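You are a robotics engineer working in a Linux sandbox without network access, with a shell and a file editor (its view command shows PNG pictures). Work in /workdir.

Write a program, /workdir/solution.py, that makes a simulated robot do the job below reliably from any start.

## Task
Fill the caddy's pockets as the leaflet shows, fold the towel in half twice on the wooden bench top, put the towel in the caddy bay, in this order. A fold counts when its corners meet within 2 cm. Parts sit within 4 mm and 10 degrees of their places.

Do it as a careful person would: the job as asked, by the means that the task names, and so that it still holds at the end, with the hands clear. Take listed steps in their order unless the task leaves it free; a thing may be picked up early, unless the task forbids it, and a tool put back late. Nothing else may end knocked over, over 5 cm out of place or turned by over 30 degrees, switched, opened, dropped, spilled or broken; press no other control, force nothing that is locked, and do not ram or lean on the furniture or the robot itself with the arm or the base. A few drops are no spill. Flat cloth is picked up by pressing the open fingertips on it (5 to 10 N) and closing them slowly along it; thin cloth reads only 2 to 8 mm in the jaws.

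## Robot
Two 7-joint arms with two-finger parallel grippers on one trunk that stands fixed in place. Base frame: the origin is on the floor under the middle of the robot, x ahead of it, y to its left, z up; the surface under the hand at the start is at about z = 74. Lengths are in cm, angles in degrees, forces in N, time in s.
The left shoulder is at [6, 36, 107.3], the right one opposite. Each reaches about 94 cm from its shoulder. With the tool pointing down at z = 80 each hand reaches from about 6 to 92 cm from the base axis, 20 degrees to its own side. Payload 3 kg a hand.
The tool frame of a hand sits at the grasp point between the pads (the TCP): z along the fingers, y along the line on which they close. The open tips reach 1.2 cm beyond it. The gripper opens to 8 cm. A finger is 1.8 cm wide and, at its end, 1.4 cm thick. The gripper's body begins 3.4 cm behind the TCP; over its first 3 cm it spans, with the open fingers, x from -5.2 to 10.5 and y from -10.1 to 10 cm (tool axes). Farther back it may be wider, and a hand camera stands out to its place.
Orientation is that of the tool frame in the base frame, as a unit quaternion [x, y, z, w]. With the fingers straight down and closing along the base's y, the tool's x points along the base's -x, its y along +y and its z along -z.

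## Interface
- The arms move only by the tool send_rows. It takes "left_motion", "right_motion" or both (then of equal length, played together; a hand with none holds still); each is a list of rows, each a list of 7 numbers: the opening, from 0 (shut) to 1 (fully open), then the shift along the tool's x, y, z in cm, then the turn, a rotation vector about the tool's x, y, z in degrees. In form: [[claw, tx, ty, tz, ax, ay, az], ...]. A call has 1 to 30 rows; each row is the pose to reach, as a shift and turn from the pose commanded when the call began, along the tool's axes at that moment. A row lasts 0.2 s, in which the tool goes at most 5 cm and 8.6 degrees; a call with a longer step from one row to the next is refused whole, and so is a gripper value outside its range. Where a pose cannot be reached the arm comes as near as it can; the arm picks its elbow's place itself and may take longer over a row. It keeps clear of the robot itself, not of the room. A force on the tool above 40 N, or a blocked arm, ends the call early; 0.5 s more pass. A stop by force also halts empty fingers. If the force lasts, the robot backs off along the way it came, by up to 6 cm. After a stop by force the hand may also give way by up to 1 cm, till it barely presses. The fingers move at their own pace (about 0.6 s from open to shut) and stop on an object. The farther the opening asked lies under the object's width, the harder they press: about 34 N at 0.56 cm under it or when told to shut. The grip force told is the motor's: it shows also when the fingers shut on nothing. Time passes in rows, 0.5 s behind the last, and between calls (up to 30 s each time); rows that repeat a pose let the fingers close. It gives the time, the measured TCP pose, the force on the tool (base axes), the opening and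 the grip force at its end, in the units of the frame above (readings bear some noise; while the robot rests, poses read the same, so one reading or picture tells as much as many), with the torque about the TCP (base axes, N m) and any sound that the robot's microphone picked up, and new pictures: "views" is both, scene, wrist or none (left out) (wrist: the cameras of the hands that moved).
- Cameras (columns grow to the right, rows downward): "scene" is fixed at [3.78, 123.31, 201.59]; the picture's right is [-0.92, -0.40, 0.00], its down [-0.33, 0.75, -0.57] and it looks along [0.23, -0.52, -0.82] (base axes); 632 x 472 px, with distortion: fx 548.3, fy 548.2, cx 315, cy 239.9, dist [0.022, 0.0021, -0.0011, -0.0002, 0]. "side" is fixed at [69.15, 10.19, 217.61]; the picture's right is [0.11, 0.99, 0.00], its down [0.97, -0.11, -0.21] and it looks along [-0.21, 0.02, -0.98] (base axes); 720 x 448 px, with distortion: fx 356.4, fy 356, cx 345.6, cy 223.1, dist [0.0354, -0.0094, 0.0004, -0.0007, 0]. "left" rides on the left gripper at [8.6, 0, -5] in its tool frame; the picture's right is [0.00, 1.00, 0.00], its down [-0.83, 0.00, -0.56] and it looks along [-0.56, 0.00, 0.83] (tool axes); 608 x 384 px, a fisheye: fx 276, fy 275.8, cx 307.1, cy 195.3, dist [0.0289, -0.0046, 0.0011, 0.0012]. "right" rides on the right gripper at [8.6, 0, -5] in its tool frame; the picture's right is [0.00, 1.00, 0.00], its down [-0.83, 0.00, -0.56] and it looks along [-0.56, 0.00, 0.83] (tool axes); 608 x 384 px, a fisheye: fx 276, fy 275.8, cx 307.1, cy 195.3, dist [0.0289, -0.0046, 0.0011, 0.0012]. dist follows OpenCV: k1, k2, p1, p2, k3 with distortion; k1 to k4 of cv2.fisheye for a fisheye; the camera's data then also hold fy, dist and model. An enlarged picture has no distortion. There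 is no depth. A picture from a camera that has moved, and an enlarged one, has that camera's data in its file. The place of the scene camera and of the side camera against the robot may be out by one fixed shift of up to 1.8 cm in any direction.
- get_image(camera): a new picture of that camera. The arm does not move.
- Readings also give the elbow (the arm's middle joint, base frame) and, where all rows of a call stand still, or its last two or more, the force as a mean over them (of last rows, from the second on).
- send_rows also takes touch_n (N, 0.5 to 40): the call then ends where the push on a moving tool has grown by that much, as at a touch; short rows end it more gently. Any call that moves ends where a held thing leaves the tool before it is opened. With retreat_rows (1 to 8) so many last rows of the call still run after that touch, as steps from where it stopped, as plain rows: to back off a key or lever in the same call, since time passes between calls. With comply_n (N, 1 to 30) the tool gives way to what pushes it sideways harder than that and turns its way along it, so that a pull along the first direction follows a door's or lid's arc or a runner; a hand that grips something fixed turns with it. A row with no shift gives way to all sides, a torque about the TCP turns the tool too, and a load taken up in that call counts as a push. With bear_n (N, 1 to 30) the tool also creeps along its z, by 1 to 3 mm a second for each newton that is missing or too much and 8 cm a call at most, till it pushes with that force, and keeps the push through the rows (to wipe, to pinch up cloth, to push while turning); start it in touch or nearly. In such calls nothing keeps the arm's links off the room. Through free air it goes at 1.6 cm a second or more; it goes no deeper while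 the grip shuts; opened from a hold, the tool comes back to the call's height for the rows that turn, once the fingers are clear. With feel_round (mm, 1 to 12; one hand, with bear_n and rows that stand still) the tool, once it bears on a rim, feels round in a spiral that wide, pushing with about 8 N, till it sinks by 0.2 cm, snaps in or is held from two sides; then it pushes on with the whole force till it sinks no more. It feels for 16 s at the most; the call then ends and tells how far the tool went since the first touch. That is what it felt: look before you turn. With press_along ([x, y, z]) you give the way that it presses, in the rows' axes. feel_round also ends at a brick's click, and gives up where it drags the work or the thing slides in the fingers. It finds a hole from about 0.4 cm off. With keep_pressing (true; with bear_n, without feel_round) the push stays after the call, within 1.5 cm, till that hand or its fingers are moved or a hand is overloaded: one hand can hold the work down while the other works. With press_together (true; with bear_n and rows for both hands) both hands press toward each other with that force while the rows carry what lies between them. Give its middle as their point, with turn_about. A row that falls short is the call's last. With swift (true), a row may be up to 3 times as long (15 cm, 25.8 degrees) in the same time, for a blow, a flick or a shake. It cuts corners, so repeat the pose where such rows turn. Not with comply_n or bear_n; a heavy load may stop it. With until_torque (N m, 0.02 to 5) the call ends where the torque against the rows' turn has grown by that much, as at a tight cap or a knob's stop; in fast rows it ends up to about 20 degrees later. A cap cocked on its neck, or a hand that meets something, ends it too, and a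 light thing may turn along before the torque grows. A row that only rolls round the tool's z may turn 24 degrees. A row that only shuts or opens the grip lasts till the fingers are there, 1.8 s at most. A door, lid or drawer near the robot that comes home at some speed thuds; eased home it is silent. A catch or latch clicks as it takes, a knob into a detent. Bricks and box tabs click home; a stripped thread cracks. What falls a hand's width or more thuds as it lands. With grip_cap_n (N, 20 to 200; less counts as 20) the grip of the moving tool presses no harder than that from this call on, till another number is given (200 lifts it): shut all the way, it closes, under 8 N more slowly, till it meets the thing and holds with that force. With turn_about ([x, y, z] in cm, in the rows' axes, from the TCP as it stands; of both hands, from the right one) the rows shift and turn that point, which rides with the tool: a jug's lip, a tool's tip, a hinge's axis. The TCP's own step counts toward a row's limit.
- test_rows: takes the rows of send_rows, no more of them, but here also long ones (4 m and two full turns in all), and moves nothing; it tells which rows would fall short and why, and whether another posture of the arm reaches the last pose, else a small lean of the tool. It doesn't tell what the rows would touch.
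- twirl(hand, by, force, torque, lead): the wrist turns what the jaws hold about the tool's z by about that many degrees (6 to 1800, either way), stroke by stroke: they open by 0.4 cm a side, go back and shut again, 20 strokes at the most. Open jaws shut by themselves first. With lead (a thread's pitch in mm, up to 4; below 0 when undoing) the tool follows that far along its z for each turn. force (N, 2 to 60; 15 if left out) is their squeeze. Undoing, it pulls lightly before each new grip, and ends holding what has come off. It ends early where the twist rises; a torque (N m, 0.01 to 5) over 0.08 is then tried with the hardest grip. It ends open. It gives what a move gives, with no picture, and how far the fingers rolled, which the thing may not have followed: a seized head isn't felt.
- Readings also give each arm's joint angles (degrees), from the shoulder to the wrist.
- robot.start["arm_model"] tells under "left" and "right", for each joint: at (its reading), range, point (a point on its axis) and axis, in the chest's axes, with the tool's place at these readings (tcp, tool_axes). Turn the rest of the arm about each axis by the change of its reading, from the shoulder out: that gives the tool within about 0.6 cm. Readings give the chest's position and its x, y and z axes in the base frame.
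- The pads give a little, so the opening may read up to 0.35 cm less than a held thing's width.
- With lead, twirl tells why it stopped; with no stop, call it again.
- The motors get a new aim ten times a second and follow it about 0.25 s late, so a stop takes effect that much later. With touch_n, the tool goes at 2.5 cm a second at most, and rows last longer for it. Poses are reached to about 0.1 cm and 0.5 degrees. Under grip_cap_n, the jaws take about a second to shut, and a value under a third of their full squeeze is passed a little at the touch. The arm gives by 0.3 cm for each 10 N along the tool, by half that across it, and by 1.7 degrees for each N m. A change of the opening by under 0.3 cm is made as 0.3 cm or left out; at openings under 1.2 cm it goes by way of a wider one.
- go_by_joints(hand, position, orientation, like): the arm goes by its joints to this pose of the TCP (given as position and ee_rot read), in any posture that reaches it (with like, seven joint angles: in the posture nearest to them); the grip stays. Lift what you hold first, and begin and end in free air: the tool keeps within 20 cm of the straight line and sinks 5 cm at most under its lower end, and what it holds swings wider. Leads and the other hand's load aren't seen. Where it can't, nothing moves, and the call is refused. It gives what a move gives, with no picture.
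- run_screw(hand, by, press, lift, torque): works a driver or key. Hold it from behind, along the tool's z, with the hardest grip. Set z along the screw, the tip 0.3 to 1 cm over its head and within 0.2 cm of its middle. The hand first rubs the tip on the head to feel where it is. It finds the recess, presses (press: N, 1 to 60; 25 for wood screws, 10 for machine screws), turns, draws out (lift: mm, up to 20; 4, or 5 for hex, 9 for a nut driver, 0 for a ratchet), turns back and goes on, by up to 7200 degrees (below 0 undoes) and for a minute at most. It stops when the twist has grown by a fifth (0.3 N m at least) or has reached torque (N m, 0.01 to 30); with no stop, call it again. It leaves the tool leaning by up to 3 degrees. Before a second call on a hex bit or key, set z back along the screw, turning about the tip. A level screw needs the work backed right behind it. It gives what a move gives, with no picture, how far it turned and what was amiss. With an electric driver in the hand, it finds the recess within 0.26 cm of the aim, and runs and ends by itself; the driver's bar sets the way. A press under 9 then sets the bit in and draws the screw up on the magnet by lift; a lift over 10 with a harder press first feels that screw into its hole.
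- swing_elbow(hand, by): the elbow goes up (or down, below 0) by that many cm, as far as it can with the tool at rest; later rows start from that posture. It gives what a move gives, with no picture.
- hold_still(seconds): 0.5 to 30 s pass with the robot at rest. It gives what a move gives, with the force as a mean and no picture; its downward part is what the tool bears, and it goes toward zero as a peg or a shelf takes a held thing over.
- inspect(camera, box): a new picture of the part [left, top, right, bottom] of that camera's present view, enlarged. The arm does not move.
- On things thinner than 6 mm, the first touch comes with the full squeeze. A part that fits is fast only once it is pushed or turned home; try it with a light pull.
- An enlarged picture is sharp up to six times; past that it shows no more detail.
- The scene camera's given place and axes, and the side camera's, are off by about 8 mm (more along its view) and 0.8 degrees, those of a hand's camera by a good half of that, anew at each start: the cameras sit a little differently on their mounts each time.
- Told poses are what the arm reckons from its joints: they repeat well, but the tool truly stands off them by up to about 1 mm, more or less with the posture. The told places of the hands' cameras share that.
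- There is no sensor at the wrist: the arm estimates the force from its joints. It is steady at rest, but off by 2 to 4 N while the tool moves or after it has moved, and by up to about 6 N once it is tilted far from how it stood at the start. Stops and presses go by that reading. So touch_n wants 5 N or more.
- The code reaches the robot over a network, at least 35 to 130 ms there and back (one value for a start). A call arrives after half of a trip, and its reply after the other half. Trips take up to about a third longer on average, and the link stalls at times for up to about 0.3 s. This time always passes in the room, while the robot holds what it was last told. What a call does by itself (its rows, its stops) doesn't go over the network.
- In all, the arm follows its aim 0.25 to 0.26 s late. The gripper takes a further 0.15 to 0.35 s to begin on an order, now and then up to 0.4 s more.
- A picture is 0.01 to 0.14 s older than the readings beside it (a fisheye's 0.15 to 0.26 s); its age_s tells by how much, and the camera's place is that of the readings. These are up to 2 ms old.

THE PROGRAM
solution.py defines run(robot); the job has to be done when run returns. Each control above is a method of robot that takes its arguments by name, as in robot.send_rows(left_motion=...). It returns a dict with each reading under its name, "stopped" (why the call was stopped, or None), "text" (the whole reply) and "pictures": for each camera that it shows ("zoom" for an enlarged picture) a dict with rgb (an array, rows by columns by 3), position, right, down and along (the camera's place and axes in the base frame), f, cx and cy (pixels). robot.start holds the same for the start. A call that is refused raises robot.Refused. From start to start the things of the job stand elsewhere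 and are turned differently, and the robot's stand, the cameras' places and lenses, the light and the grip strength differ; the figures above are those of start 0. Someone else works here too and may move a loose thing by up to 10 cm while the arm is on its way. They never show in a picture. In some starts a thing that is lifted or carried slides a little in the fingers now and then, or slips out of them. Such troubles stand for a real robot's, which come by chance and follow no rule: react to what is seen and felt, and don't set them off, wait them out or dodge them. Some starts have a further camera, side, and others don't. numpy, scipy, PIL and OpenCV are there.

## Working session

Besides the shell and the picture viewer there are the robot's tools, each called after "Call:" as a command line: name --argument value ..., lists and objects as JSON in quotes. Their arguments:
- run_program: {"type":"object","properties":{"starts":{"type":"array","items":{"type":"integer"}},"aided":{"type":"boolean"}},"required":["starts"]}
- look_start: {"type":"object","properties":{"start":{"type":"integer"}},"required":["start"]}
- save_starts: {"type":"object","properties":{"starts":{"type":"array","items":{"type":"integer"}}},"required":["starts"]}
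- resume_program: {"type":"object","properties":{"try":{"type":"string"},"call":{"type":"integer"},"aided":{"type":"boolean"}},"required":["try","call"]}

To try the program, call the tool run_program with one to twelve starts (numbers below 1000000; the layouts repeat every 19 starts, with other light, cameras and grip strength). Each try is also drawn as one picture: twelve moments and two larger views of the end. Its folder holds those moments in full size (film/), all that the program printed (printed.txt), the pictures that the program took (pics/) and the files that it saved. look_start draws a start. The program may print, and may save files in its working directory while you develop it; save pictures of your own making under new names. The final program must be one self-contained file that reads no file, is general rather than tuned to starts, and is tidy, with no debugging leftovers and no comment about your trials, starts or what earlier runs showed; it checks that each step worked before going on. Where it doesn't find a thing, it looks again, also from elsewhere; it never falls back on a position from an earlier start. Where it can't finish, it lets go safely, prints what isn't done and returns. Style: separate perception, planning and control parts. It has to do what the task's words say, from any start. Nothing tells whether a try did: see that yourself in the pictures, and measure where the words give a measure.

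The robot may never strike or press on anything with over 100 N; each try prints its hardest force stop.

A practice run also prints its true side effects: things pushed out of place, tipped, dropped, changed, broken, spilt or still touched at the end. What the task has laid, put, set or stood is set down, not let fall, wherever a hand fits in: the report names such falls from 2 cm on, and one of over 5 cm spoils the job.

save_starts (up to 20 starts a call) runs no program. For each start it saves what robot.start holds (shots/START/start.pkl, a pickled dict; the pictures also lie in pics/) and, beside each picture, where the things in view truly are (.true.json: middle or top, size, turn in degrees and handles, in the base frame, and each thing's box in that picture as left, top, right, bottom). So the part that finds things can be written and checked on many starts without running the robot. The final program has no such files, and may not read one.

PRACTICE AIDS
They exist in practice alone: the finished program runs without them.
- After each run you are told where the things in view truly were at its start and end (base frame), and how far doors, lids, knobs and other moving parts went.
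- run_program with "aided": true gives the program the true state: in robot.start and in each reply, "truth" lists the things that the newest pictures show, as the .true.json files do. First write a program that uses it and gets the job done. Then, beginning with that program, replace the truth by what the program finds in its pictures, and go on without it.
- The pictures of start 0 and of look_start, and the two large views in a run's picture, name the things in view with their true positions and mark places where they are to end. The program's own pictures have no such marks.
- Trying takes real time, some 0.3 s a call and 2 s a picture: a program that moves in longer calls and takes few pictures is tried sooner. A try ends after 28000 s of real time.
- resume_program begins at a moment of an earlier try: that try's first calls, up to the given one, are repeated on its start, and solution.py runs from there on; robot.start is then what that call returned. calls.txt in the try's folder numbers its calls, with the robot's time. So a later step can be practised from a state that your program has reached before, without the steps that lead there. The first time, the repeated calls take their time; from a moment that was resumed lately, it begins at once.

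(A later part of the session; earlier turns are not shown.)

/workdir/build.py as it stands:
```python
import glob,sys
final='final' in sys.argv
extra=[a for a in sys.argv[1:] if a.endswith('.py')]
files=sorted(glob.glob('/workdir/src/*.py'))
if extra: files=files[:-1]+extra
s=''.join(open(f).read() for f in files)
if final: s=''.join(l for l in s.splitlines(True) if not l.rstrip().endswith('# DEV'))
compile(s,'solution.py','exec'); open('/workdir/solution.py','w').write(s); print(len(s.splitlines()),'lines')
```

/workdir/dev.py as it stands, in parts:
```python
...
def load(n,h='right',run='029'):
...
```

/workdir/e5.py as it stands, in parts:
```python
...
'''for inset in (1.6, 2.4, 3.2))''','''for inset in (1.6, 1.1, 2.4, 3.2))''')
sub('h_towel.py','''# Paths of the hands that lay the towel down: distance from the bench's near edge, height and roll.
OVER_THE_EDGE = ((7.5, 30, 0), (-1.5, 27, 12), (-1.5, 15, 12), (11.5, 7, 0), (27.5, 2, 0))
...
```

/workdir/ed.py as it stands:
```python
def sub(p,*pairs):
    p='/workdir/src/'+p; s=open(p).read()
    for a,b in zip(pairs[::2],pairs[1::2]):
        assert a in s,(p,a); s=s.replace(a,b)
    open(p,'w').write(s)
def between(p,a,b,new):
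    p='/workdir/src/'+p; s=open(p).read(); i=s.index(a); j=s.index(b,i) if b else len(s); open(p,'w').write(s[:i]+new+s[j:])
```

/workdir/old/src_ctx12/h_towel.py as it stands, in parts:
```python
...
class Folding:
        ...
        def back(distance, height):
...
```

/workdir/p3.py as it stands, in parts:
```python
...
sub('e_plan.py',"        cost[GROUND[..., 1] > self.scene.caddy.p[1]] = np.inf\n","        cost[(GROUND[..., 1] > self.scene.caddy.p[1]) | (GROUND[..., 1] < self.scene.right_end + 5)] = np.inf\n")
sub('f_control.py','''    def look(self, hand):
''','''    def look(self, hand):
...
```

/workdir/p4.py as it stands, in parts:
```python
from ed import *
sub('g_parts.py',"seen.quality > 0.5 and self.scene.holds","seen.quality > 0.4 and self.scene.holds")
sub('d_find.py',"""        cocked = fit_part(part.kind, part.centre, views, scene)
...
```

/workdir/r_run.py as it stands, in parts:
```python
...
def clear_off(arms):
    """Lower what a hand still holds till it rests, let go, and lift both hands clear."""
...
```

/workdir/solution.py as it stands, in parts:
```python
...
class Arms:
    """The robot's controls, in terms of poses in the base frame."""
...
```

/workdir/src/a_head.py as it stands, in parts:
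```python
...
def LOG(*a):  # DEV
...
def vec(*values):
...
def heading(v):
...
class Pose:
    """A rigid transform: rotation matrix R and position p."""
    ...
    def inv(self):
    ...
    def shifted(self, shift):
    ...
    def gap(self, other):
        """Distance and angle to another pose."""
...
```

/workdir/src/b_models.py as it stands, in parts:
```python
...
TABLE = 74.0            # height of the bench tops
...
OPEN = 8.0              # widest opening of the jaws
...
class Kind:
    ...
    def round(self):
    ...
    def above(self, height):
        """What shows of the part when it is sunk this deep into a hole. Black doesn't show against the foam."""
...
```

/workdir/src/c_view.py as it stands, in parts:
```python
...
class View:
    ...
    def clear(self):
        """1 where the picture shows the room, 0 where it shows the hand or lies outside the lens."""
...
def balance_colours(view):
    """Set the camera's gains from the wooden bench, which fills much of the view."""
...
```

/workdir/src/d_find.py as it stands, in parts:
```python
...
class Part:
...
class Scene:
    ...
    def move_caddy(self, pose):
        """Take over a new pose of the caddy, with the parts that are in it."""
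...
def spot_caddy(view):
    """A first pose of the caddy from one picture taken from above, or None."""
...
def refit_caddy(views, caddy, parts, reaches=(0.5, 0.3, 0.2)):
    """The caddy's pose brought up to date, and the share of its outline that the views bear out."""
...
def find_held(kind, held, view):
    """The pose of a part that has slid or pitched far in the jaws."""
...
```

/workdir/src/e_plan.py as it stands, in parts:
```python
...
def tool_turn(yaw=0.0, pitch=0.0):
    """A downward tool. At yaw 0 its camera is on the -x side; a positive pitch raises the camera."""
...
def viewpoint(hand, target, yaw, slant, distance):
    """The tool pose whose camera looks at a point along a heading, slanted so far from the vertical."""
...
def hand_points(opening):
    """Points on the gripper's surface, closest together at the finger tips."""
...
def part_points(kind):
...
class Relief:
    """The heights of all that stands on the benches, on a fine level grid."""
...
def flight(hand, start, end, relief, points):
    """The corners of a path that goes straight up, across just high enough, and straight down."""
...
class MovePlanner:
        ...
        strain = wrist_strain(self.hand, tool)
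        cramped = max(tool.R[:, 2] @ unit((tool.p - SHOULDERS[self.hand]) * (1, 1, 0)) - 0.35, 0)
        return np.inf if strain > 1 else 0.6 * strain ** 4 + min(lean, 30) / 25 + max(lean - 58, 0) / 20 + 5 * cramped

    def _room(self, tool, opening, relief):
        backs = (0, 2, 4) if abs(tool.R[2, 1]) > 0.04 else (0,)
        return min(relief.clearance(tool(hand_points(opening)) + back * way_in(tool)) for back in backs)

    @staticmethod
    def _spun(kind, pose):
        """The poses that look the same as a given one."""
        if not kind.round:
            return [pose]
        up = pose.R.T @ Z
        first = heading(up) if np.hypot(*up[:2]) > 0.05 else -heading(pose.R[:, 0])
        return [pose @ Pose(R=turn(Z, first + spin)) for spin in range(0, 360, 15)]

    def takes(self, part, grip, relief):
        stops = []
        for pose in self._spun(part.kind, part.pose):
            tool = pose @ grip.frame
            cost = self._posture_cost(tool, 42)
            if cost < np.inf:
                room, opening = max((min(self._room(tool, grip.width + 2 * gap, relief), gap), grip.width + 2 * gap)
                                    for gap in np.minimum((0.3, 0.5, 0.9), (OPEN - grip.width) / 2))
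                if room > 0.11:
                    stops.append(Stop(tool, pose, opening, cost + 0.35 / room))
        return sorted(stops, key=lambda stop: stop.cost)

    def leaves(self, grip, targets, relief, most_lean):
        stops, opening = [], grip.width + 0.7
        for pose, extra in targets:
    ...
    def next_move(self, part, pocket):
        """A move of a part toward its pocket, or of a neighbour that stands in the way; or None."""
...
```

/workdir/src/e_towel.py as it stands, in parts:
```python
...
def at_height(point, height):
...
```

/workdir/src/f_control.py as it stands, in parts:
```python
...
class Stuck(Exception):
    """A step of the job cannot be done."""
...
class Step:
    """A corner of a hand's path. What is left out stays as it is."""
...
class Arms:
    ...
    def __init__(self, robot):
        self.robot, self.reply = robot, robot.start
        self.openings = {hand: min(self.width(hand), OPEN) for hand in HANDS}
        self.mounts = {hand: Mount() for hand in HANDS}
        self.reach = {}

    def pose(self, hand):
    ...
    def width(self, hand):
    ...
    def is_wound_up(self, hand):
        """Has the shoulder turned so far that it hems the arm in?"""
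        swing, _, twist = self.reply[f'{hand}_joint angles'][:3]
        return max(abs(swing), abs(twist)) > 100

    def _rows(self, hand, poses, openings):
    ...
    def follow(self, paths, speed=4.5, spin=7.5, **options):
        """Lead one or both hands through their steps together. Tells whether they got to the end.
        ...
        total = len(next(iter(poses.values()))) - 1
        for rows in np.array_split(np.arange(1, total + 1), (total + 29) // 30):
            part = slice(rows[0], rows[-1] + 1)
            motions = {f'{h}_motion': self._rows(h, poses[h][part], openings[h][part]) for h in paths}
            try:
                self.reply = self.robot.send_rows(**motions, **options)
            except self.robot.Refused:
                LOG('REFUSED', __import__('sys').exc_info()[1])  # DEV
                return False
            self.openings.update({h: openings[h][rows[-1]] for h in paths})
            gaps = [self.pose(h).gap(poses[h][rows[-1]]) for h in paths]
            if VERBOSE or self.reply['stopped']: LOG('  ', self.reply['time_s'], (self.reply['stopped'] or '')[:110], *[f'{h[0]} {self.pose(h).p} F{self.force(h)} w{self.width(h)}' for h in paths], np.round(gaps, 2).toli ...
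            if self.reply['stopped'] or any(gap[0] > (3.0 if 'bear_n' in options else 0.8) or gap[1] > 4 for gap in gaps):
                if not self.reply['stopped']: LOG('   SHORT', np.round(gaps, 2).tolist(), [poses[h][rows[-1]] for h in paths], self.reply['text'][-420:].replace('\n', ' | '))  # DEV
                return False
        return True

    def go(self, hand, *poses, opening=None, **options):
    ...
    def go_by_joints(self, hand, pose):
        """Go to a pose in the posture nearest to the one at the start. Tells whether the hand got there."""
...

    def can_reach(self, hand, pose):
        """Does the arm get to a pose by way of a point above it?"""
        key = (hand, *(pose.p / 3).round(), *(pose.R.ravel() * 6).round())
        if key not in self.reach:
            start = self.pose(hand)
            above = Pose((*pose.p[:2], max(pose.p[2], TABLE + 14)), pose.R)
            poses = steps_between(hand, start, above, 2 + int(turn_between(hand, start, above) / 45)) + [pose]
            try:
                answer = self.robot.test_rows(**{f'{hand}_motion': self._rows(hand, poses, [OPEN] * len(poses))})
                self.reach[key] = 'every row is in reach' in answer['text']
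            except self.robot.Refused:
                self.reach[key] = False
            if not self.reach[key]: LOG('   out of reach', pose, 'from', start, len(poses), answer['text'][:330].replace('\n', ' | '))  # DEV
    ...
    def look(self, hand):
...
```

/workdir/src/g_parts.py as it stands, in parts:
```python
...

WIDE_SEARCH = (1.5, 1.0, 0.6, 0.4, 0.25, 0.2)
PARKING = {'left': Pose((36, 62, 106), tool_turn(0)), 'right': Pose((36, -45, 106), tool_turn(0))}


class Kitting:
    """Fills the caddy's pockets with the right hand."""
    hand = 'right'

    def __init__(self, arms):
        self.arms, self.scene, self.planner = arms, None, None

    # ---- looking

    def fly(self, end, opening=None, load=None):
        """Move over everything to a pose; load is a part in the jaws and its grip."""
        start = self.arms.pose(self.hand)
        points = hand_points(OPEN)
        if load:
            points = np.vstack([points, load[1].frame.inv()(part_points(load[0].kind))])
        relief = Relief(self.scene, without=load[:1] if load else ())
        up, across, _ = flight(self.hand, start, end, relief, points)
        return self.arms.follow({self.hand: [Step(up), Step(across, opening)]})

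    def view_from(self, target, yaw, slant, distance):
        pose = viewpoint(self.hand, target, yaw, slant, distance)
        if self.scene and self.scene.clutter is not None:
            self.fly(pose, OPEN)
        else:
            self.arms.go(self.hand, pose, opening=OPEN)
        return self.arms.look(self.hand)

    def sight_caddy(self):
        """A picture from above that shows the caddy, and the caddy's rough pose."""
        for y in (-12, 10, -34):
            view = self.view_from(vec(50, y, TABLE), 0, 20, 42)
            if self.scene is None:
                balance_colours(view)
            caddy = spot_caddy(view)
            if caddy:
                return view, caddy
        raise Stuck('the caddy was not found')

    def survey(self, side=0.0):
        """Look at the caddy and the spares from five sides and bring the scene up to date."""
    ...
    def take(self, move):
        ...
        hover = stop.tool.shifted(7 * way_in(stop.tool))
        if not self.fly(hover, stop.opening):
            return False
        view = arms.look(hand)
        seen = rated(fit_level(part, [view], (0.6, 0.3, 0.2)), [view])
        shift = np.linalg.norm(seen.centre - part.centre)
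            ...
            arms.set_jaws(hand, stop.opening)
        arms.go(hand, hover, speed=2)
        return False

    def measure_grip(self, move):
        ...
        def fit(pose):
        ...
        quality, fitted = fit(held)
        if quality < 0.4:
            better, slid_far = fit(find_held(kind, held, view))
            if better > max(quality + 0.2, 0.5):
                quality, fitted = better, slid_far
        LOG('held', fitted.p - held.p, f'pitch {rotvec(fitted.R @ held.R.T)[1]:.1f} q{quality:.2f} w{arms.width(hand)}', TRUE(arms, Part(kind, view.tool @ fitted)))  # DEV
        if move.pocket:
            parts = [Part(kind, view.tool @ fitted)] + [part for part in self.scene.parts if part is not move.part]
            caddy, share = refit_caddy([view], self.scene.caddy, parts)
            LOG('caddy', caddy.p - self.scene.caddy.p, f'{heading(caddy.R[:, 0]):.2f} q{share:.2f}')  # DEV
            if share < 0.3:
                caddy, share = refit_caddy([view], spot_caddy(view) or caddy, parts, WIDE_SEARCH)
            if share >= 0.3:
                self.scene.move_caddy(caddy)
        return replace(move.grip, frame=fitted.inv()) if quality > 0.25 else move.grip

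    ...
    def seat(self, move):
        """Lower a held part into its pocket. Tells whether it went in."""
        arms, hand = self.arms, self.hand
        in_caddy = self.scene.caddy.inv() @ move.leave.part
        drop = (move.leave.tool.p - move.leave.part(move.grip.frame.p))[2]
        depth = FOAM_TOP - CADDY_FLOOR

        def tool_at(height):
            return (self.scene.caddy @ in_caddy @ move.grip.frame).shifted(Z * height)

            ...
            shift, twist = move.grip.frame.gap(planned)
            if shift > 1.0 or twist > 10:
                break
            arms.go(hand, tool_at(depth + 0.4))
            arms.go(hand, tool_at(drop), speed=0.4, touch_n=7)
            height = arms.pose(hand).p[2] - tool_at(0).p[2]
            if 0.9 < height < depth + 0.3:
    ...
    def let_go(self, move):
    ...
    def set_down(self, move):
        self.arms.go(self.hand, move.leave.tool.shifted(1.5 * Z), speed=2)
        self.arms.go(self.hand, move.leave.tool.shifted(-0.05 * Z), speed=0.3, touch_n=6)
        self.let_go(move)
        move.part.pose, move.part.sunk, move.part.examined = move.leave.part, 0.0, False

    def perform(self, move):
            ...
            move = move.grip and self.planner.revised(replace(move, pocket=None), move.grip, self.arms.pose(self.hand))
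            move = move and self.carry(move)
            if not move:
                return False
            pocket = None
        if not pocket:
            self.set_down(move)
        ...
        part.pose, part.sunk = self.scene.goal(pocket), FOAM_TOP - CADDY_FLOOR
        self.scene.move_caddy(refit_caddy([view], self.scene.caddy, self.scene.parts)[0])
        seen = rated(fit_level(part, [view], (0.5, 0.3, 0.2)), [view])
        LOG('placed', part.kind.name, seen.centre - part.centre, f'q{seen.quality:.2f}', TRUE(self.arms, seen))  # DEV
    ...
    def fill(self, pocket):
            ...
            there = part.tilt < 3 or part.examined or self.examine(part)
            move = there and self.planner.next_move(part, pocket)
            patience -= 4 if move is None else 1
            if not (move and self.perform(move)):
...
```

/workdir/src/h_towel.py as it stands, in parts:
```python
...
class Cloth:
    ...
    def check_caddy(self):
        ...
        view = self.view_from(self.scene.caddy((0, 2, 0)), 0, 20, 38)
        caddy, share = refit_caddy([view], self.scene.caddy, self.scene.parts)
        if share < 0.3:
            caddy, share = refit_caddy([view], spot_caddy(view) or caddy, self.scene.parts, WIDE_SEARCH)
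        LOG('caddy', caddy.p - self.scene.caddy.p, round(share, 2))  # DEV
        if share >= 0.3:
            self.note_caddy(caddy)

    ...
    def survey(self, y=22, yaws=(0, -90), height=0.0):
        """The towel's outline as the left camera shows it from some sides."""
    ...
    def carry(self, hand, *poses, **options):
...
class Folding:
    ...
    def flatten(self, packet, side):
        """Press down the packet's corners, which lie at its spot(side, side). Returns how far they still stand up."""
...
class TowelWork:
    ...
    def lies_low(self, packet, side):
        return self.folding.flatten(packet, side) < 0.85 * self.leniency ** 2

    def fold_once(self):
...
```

```bash
cd /workdir; cp -r src src_104; cat > e105.py <<'EOF'
from ed import *
sub('f_control.py',
"        self.reach = {}\n", "        self.reach, self.barred = {}, set()\n",
'''        """Has the shoulder turned so far that it hems the arm in?"""
        swing, _, twist = self.reply[f'{hand}_joint angles'][:3]
        return max(abs(swing), abs(twist)) > 100
''','''        """Has the shoulder or the forearm turned so far that it hems the arm in?"""
        swing, _, twist, _, forearm = self.reply[f'{hand}_joint angles'][:5]
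        return max(abs(swing), abs(twist)) > 100 or abs(forearm) > 125
''',
'''            return False
        return self.pose(hand).gap(pose)[0] < 1.0
''','''            return False
        self.reach.clear()
        return self.pose(hand).gap(pose)[0] < 1.0
''',
'''    def can_reach(self, hand, pose):
        """Does the arm get to a pose by way of a point above it?"""
        key = (hand, *(pose.p / 3).round(), *(pose.R.ravel() * 6).round())
        if key not in self.reach:
''','''    @staticmethod
    def _key(hand, pose):
        return hand, *(pose.p / 3).round(), *(pose.R.ravel() * 6).round()

    def bar(self, hand, pose):
        """Note that the arm did not get to a pose."""
        LOG('BARRED', pose)  # DEV
        self.barred.add(self._key(hand, pose))

    def can_reach(self, hand, pose):
        """Does the arm get to a pose by way of a point above it?"""
        key = self._key(hand, pose)
        if key in self.barred:
            return False
        if key not in self.reach:
''')
between('g_parts.py',"WIDE_SEARCH = ","    def survey(self, side=0.0):",'''WIDE_SEARCH = (1.5, 1.0, 0.6, 0.4, 0.25, 0.2)
PARKING = {'left': Pose((36, 62, 106), tool_turn(0)), 'right': Pose((36, -45, 106), tool_turn(0))}
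SLIDE = 1.6         # room for a part that slides down in the jaws on its way


class Kitting:
    """Fills the caddy's pockets with the right hand."""
    hand = 'right'

    def __init__(self, arms):
        self.arms, self.scene, self.planner = arms, None, None
        self.least_share = 0.4      # a close view that bears out less of the caddy's outline isn't trusted

    # ---- moving

    def unwind(self):
        """Lift the hand and bring the arm back to its first posture."""
        arms, hand = self.arms, self.hand
        LOG('UNWIND', arms.reply['time_s'], arms.reply['right_joint angles'])  # DEV
        pose = arms.pose(hand)
        arms.go(hand, pose.shifted(Z * max(TABLE + 24 - pose.p[2], 0)), speed=3)
        if not any(arms.go_by_joints(hand, PARKING[hand].shifted(vec(9, y, 2))) for y in (22, 0)):
            LOG('NOT UNWOUND')  # DEV
            arms.go(hand, PARKING[hand])

    def fly(self, end, opening=None, load=None):
        """Move over everything to a point above a pose; load is a part in the jaws and its grip. Tells whether it got there."""
        arms, hand, points = self.arms, self.hand, hand_points(OPEN)
        if load:
            carried = load[1].frame.inv()(part_points(load[0].kind))
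            points = np.vstack([points, carried] + [carried - SLIDE * pose.R[2] for pose in (arms.pose(hand), end)])
        relief = Relief(self.scene, without=load[:1] if load else ())
        for again in (False, True):
            if again or arms.is_wound_up(hand):
                self.unwind()
            up, across, _ = flight(hand, arms.pose(hand), end, relief, points)
            if arms.follow({hand: [Step(up), Step(across, opening)]}):
                return True
            if load and arms.width(hand) < 1.0:
                return False
        arms.bar(hand, end)
        return False

    # ---- looking

    def view_from(self, target, yaw, slant, distance, opening=OPEN):
        pose = viewpoint(self.hand, target, yaw, slant, distance)
        if self.scene and self.scene.clutter is not None:
            self.fly(pose, opening)
        else:
            self.arms.go(self.hand, pose, opening=opening)
        return self.arms.look(self.hand)

    def sight_caddy(self, opening=OPEN):
        """A picture from above that shows the caddy, and the caddy's rough pose."""
        for y in (-12, 10, -34):
            view = self.view_from(vec(50, y, TABLE), 0, 20, 42, opening)
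            if self.scene is None:
                balance_colours(view)
            caddy = spot_caddy(view)
            if caddy:
                return view, caddy
        raise Stuck('the caddy was not found')

    def check_caddy(self, view, parts):
        """Bring the caddy's pose up to date from a close view or, if that doesn't show it there, from high above."""
        caddy, share = refit_caddy([view], self.scene.caddy, parts)
        LOG('caddy', caddy.p - self.scene.caddy.p, f'{heading(caddy.R[:, 0]):.2f} q{share:.2f}')  # DEV
        if share < self.least_share:
            self.arms.go(self.hand, self.arms.pose(self.hand).shifted(8 * Z), speed=3)
            view, caddy = self.sight_caddy(opening=None)
            caddy = refit_caddy([view], caddy, [], WIDE_SEARCH)[0]
            LOG('RESIGHTED', caddy, 'was', self.scene.caddy)  # DEV
            if caddy.gap(self.scene.caddy)[0] < 0.4:
                self.least_share = 0.8 * share
        self.scene.move_caddy(caddy)

''')
sub('g_parts.py',
'''        if quality < 0.4:
            better, slid_far = fit(find_held(kind, held, view))
            if better > max(quality + 0.2, 0.5):
''','''        if quality < 0.62:
            better, slid_far = fit(find_held(kind, held, view))
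            LOG('wide', f'q{quality:.2f} -> {better:.2f}', np.round(slid_far.gap(fitted), 2))  # DEV
            if better > max(quality + 0.2, 0.5) and (quality < 0.4 or slid_far.gap(fitted)[0] > 0.7):
''',
'''            parts = [Part(kind, view.tool @ fitted)] + [part for part in self.scene.parts if part is not move.part]
            caddy, share = refit_caddy([view], self.scene.caddy, parts)
            LOG('caddy', caddy.p - self.scene.caddy.p, f'{heading(caddy.R[:, 0]):.2f} q{share:.2f}')  # DEV
            if share < 0.3:
                caddy, share = refit_caddy([view], spot_caddy(view) or caddy, parts, WIDE_SEARCH)
            if share >= 0.3:
                self.scene.move_caddy(caddy)
''','''            self.check_caddy(view, [Part(kind, view.tool @ fitted)] + [part for part in self.scene.parts if part is not move.part])
''',
'''            if shift > 1.0 or twist > 10:
                break
''','''            if shift > 1.0 or twist > 10:
                break
            if arms.pose(hand).gap(tool_at(depth + 0.7))[0] > 2.5:
                continue
''',
'''        self.arms.go(self.hand, move.leave.tool.shifted(1.5 * Z), speed=2)
        self.arms.go(self.hand, move.leave.tool.shifted(-0.05 * Z), speed=0.3, touch_n=6)
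        self.let_go(move)
''','''        arms, hand = self.arms, self.hand
        if arms.go(hand, move.leave.tool.shifted(1.5 * Z), speed=2):
            arms.go(hand, move.leave.tool.shifted(-0.05 * Z), speed=0.3, touch_n=6)
        else:
            arms.go(hand, Pose(at_height(arms.pose(hand).p, 1), arms.pose(hand).R), speed=0.6, touch_n=6)
        self.let_go(move)
''',
'''            move = move and self.carry(move)
            if not move:
                return False
            pocket = None
''','''            move = move and self.carry(move)
            if move:
                self.set_down(move)
            return False
''',
'''        self.scene.move_caddy(refit_caddy([view], self.scene.caddy, self.scene.parts)[0])
''','''        caddy, share = refit_caddy([view], self.scene.caddy, self.scene.parts)
        LOG('share', round(share, 2))  # DEV
        if share < 0.75 * self.least_share:
            return False
        self.scene.move_caddy(caddy)
''',
'''            move = there and self.planner.next_move(part, pocket)
''','''            if self.arms.is_wound_up(self.hand):
                self.unwind()
            move = there and self.planner.next_move(part, pocket)
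''',
'''        arms.go(hand, hover, speed=2)
        return False
''','''        elif not arms.reply['stopped']:
            arms.bar(hand, stop.tool)
        arms.go(hand, hover, speed=2)
        return False
''',
'''        if not self.fly(hover, stop.opening):
            return False
''','''        if not self.fly(hover, stop.opening):
            arms.bar(hand, stop.tool)
            return False
''')
sub('h_towel.py',
'''        return self.folding.flatten(packet, side) < 0.85 * self.leniency ** 2
''','''        """Press the packet's corners down, twice if they spring back. Tells whether they stay low enough."""
        rise = self.folding.flatten(packet, side)
        if rise > 0.6:
            rise = min(rise, self.folding.flatten(packet, side))
        return rise < 1.35 * self.leniency
''')
EOF
python e105.py; sed -n '/def perform/,/def clear_the_row/p' src/g_parts.py; sed -n '/class Pose/,/^def /p' src/a_head.py; cat r_x.py | head -40; grep -h "joint angles" runs/104_start1102/log.txt | head -3 | cut -c1-200; ls runs/104_start1102
```

```text
    def perform(self, move):
        """Carry out a move. Tells whether the part is seen to be where it should be afterwards."""
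        move = self.take(move) and self.carry(move)
        if not move:
            return False
        part, pocket = move.part, move.pocket
        if pocket and not self.seat(move):
            move = move.grip and self.planner.revised(replace(move, pocket=None), move.grip, self.arms.pose(self.hand))
            move = move and self.carry(move)
            if move:
                self.set_down(move)
            return False
        if not pocket:
            self.set_down(move)
            return self.examine(part)
        self.let_go(move)
        view = self.arms.look(self.hand)
        part.pose, part.sunk = self.scene.goal(pocket), FOAM_TOP - CADDY_FLOOR
        caddy, share = refit_caddy([view], self.scene.caddy, self.scene.parts)
        LOG('share', round(share, 2))  # DEV
        if share < 0.75 * self.least_share:
            return False
        self.scene.move_caddy(caddy)
        seen = rated(fit_level(part, [view], (0.5, 0.3, 0.2)), [view])
        LOG('placed', part.kind.name, seen.centre - part.centre, f'q{seen.quality:.2f}', TRUE(self.arms, seen))  # DEV
        return seen.quality > 0.4 and self.scene.holds(pocket, seen)

    def clear_the_row(self):
class Pose:
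    """A rigid transform: rotation matrix R and position p."""

    def __init__(self, p=(0, 0, 0), R=np.eye(3)):
        self.p, self.R = np.array(p, float), np.array(R, float)

    def __matmul__(self, other):
        return Pose(self.p + self.R @ other.p, self.R @ other.R)

    def __call__(self, points):
        return np.asarray(points, float) @ self.R.T + self.p

    def __repr__(self): return f'<{self.p} yaw {heading(self.R[:, 0]):.1f} z {self.R[:, 2]}>'  # DEV
    def inv(self):
        return Pose(-self.R.T @ self.p, self.R.T)

    def shifted(self, shift):
        return Pose(self.p + shift, self.R)

    def nudged(self, step):
        """Moved by a shift and a rotation vector (radians), both along its own axes."""
        return self @ Pose(step[:3], Rotation.from_rotvec(step[3:]).as_matrix())

    def towards(self, other, share):
        spin = Rotation.from_rotvec(share * rotvec(self.R.T @ other.R), degrees=True)
        return Pose(self.p + share * (other.p - self.p), self.R @ spin.as_matrix())

    def gap(self, other):
        """Distance and angle to another pose."""
        return np.linalg.norm(self.p - other.p), np.linalg.norm(rotvec(self.R.T @ other.R))
VERBOSE = False  # DEV
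def TRUE(arms, part):  # DEV
def HOOK(kind, w, thing=None):
    if kind == 'prepared':
        f = w; arms, scene = f.arms, f.scene; arms.wall = f.wall
        pickle.dump((scene.caddy.p, scene.caddy.R, scene.leaflet and scene.leaflet.p, scene.bare, scene.clutter, f.wall, {h: (m.error, m.gain) for h, m in arms.mounts.items()}), open('state.pkl', 'wb'))
calls.txt
film
film.png
log.txt
o00.png
o01.png
o02.png
o03.png
o04.png
o05.png
o06.png
o07.png
o08.png
o09.png
o10.png
o11.png
o12.png
o13.png
pics
printed.txt
solution.py
state.pkl
```

```bash
cd /workdir; cat src/z_run.py r_x.py > r_run.py; cat >> r_run.py <<'EOF'


TIME_LIMIT = 400.0
def run(robot):
    arms = Arms(robot)
    try:
        LOG('PARTS', Kitting(arms).run(), arms.reply['time_s'])
    except Stuck as reason:
        LOG('STUCK', reason); clear_off(arms)
    except Exception: LOG(__import__('traceback').format_exc())
EOF
python build.py r_run.py && python -c "import solution" && python -m pyflakes solution.py 2>&1 | head
```

```text
2845 lines
python3.13: No module named pyflakes
```

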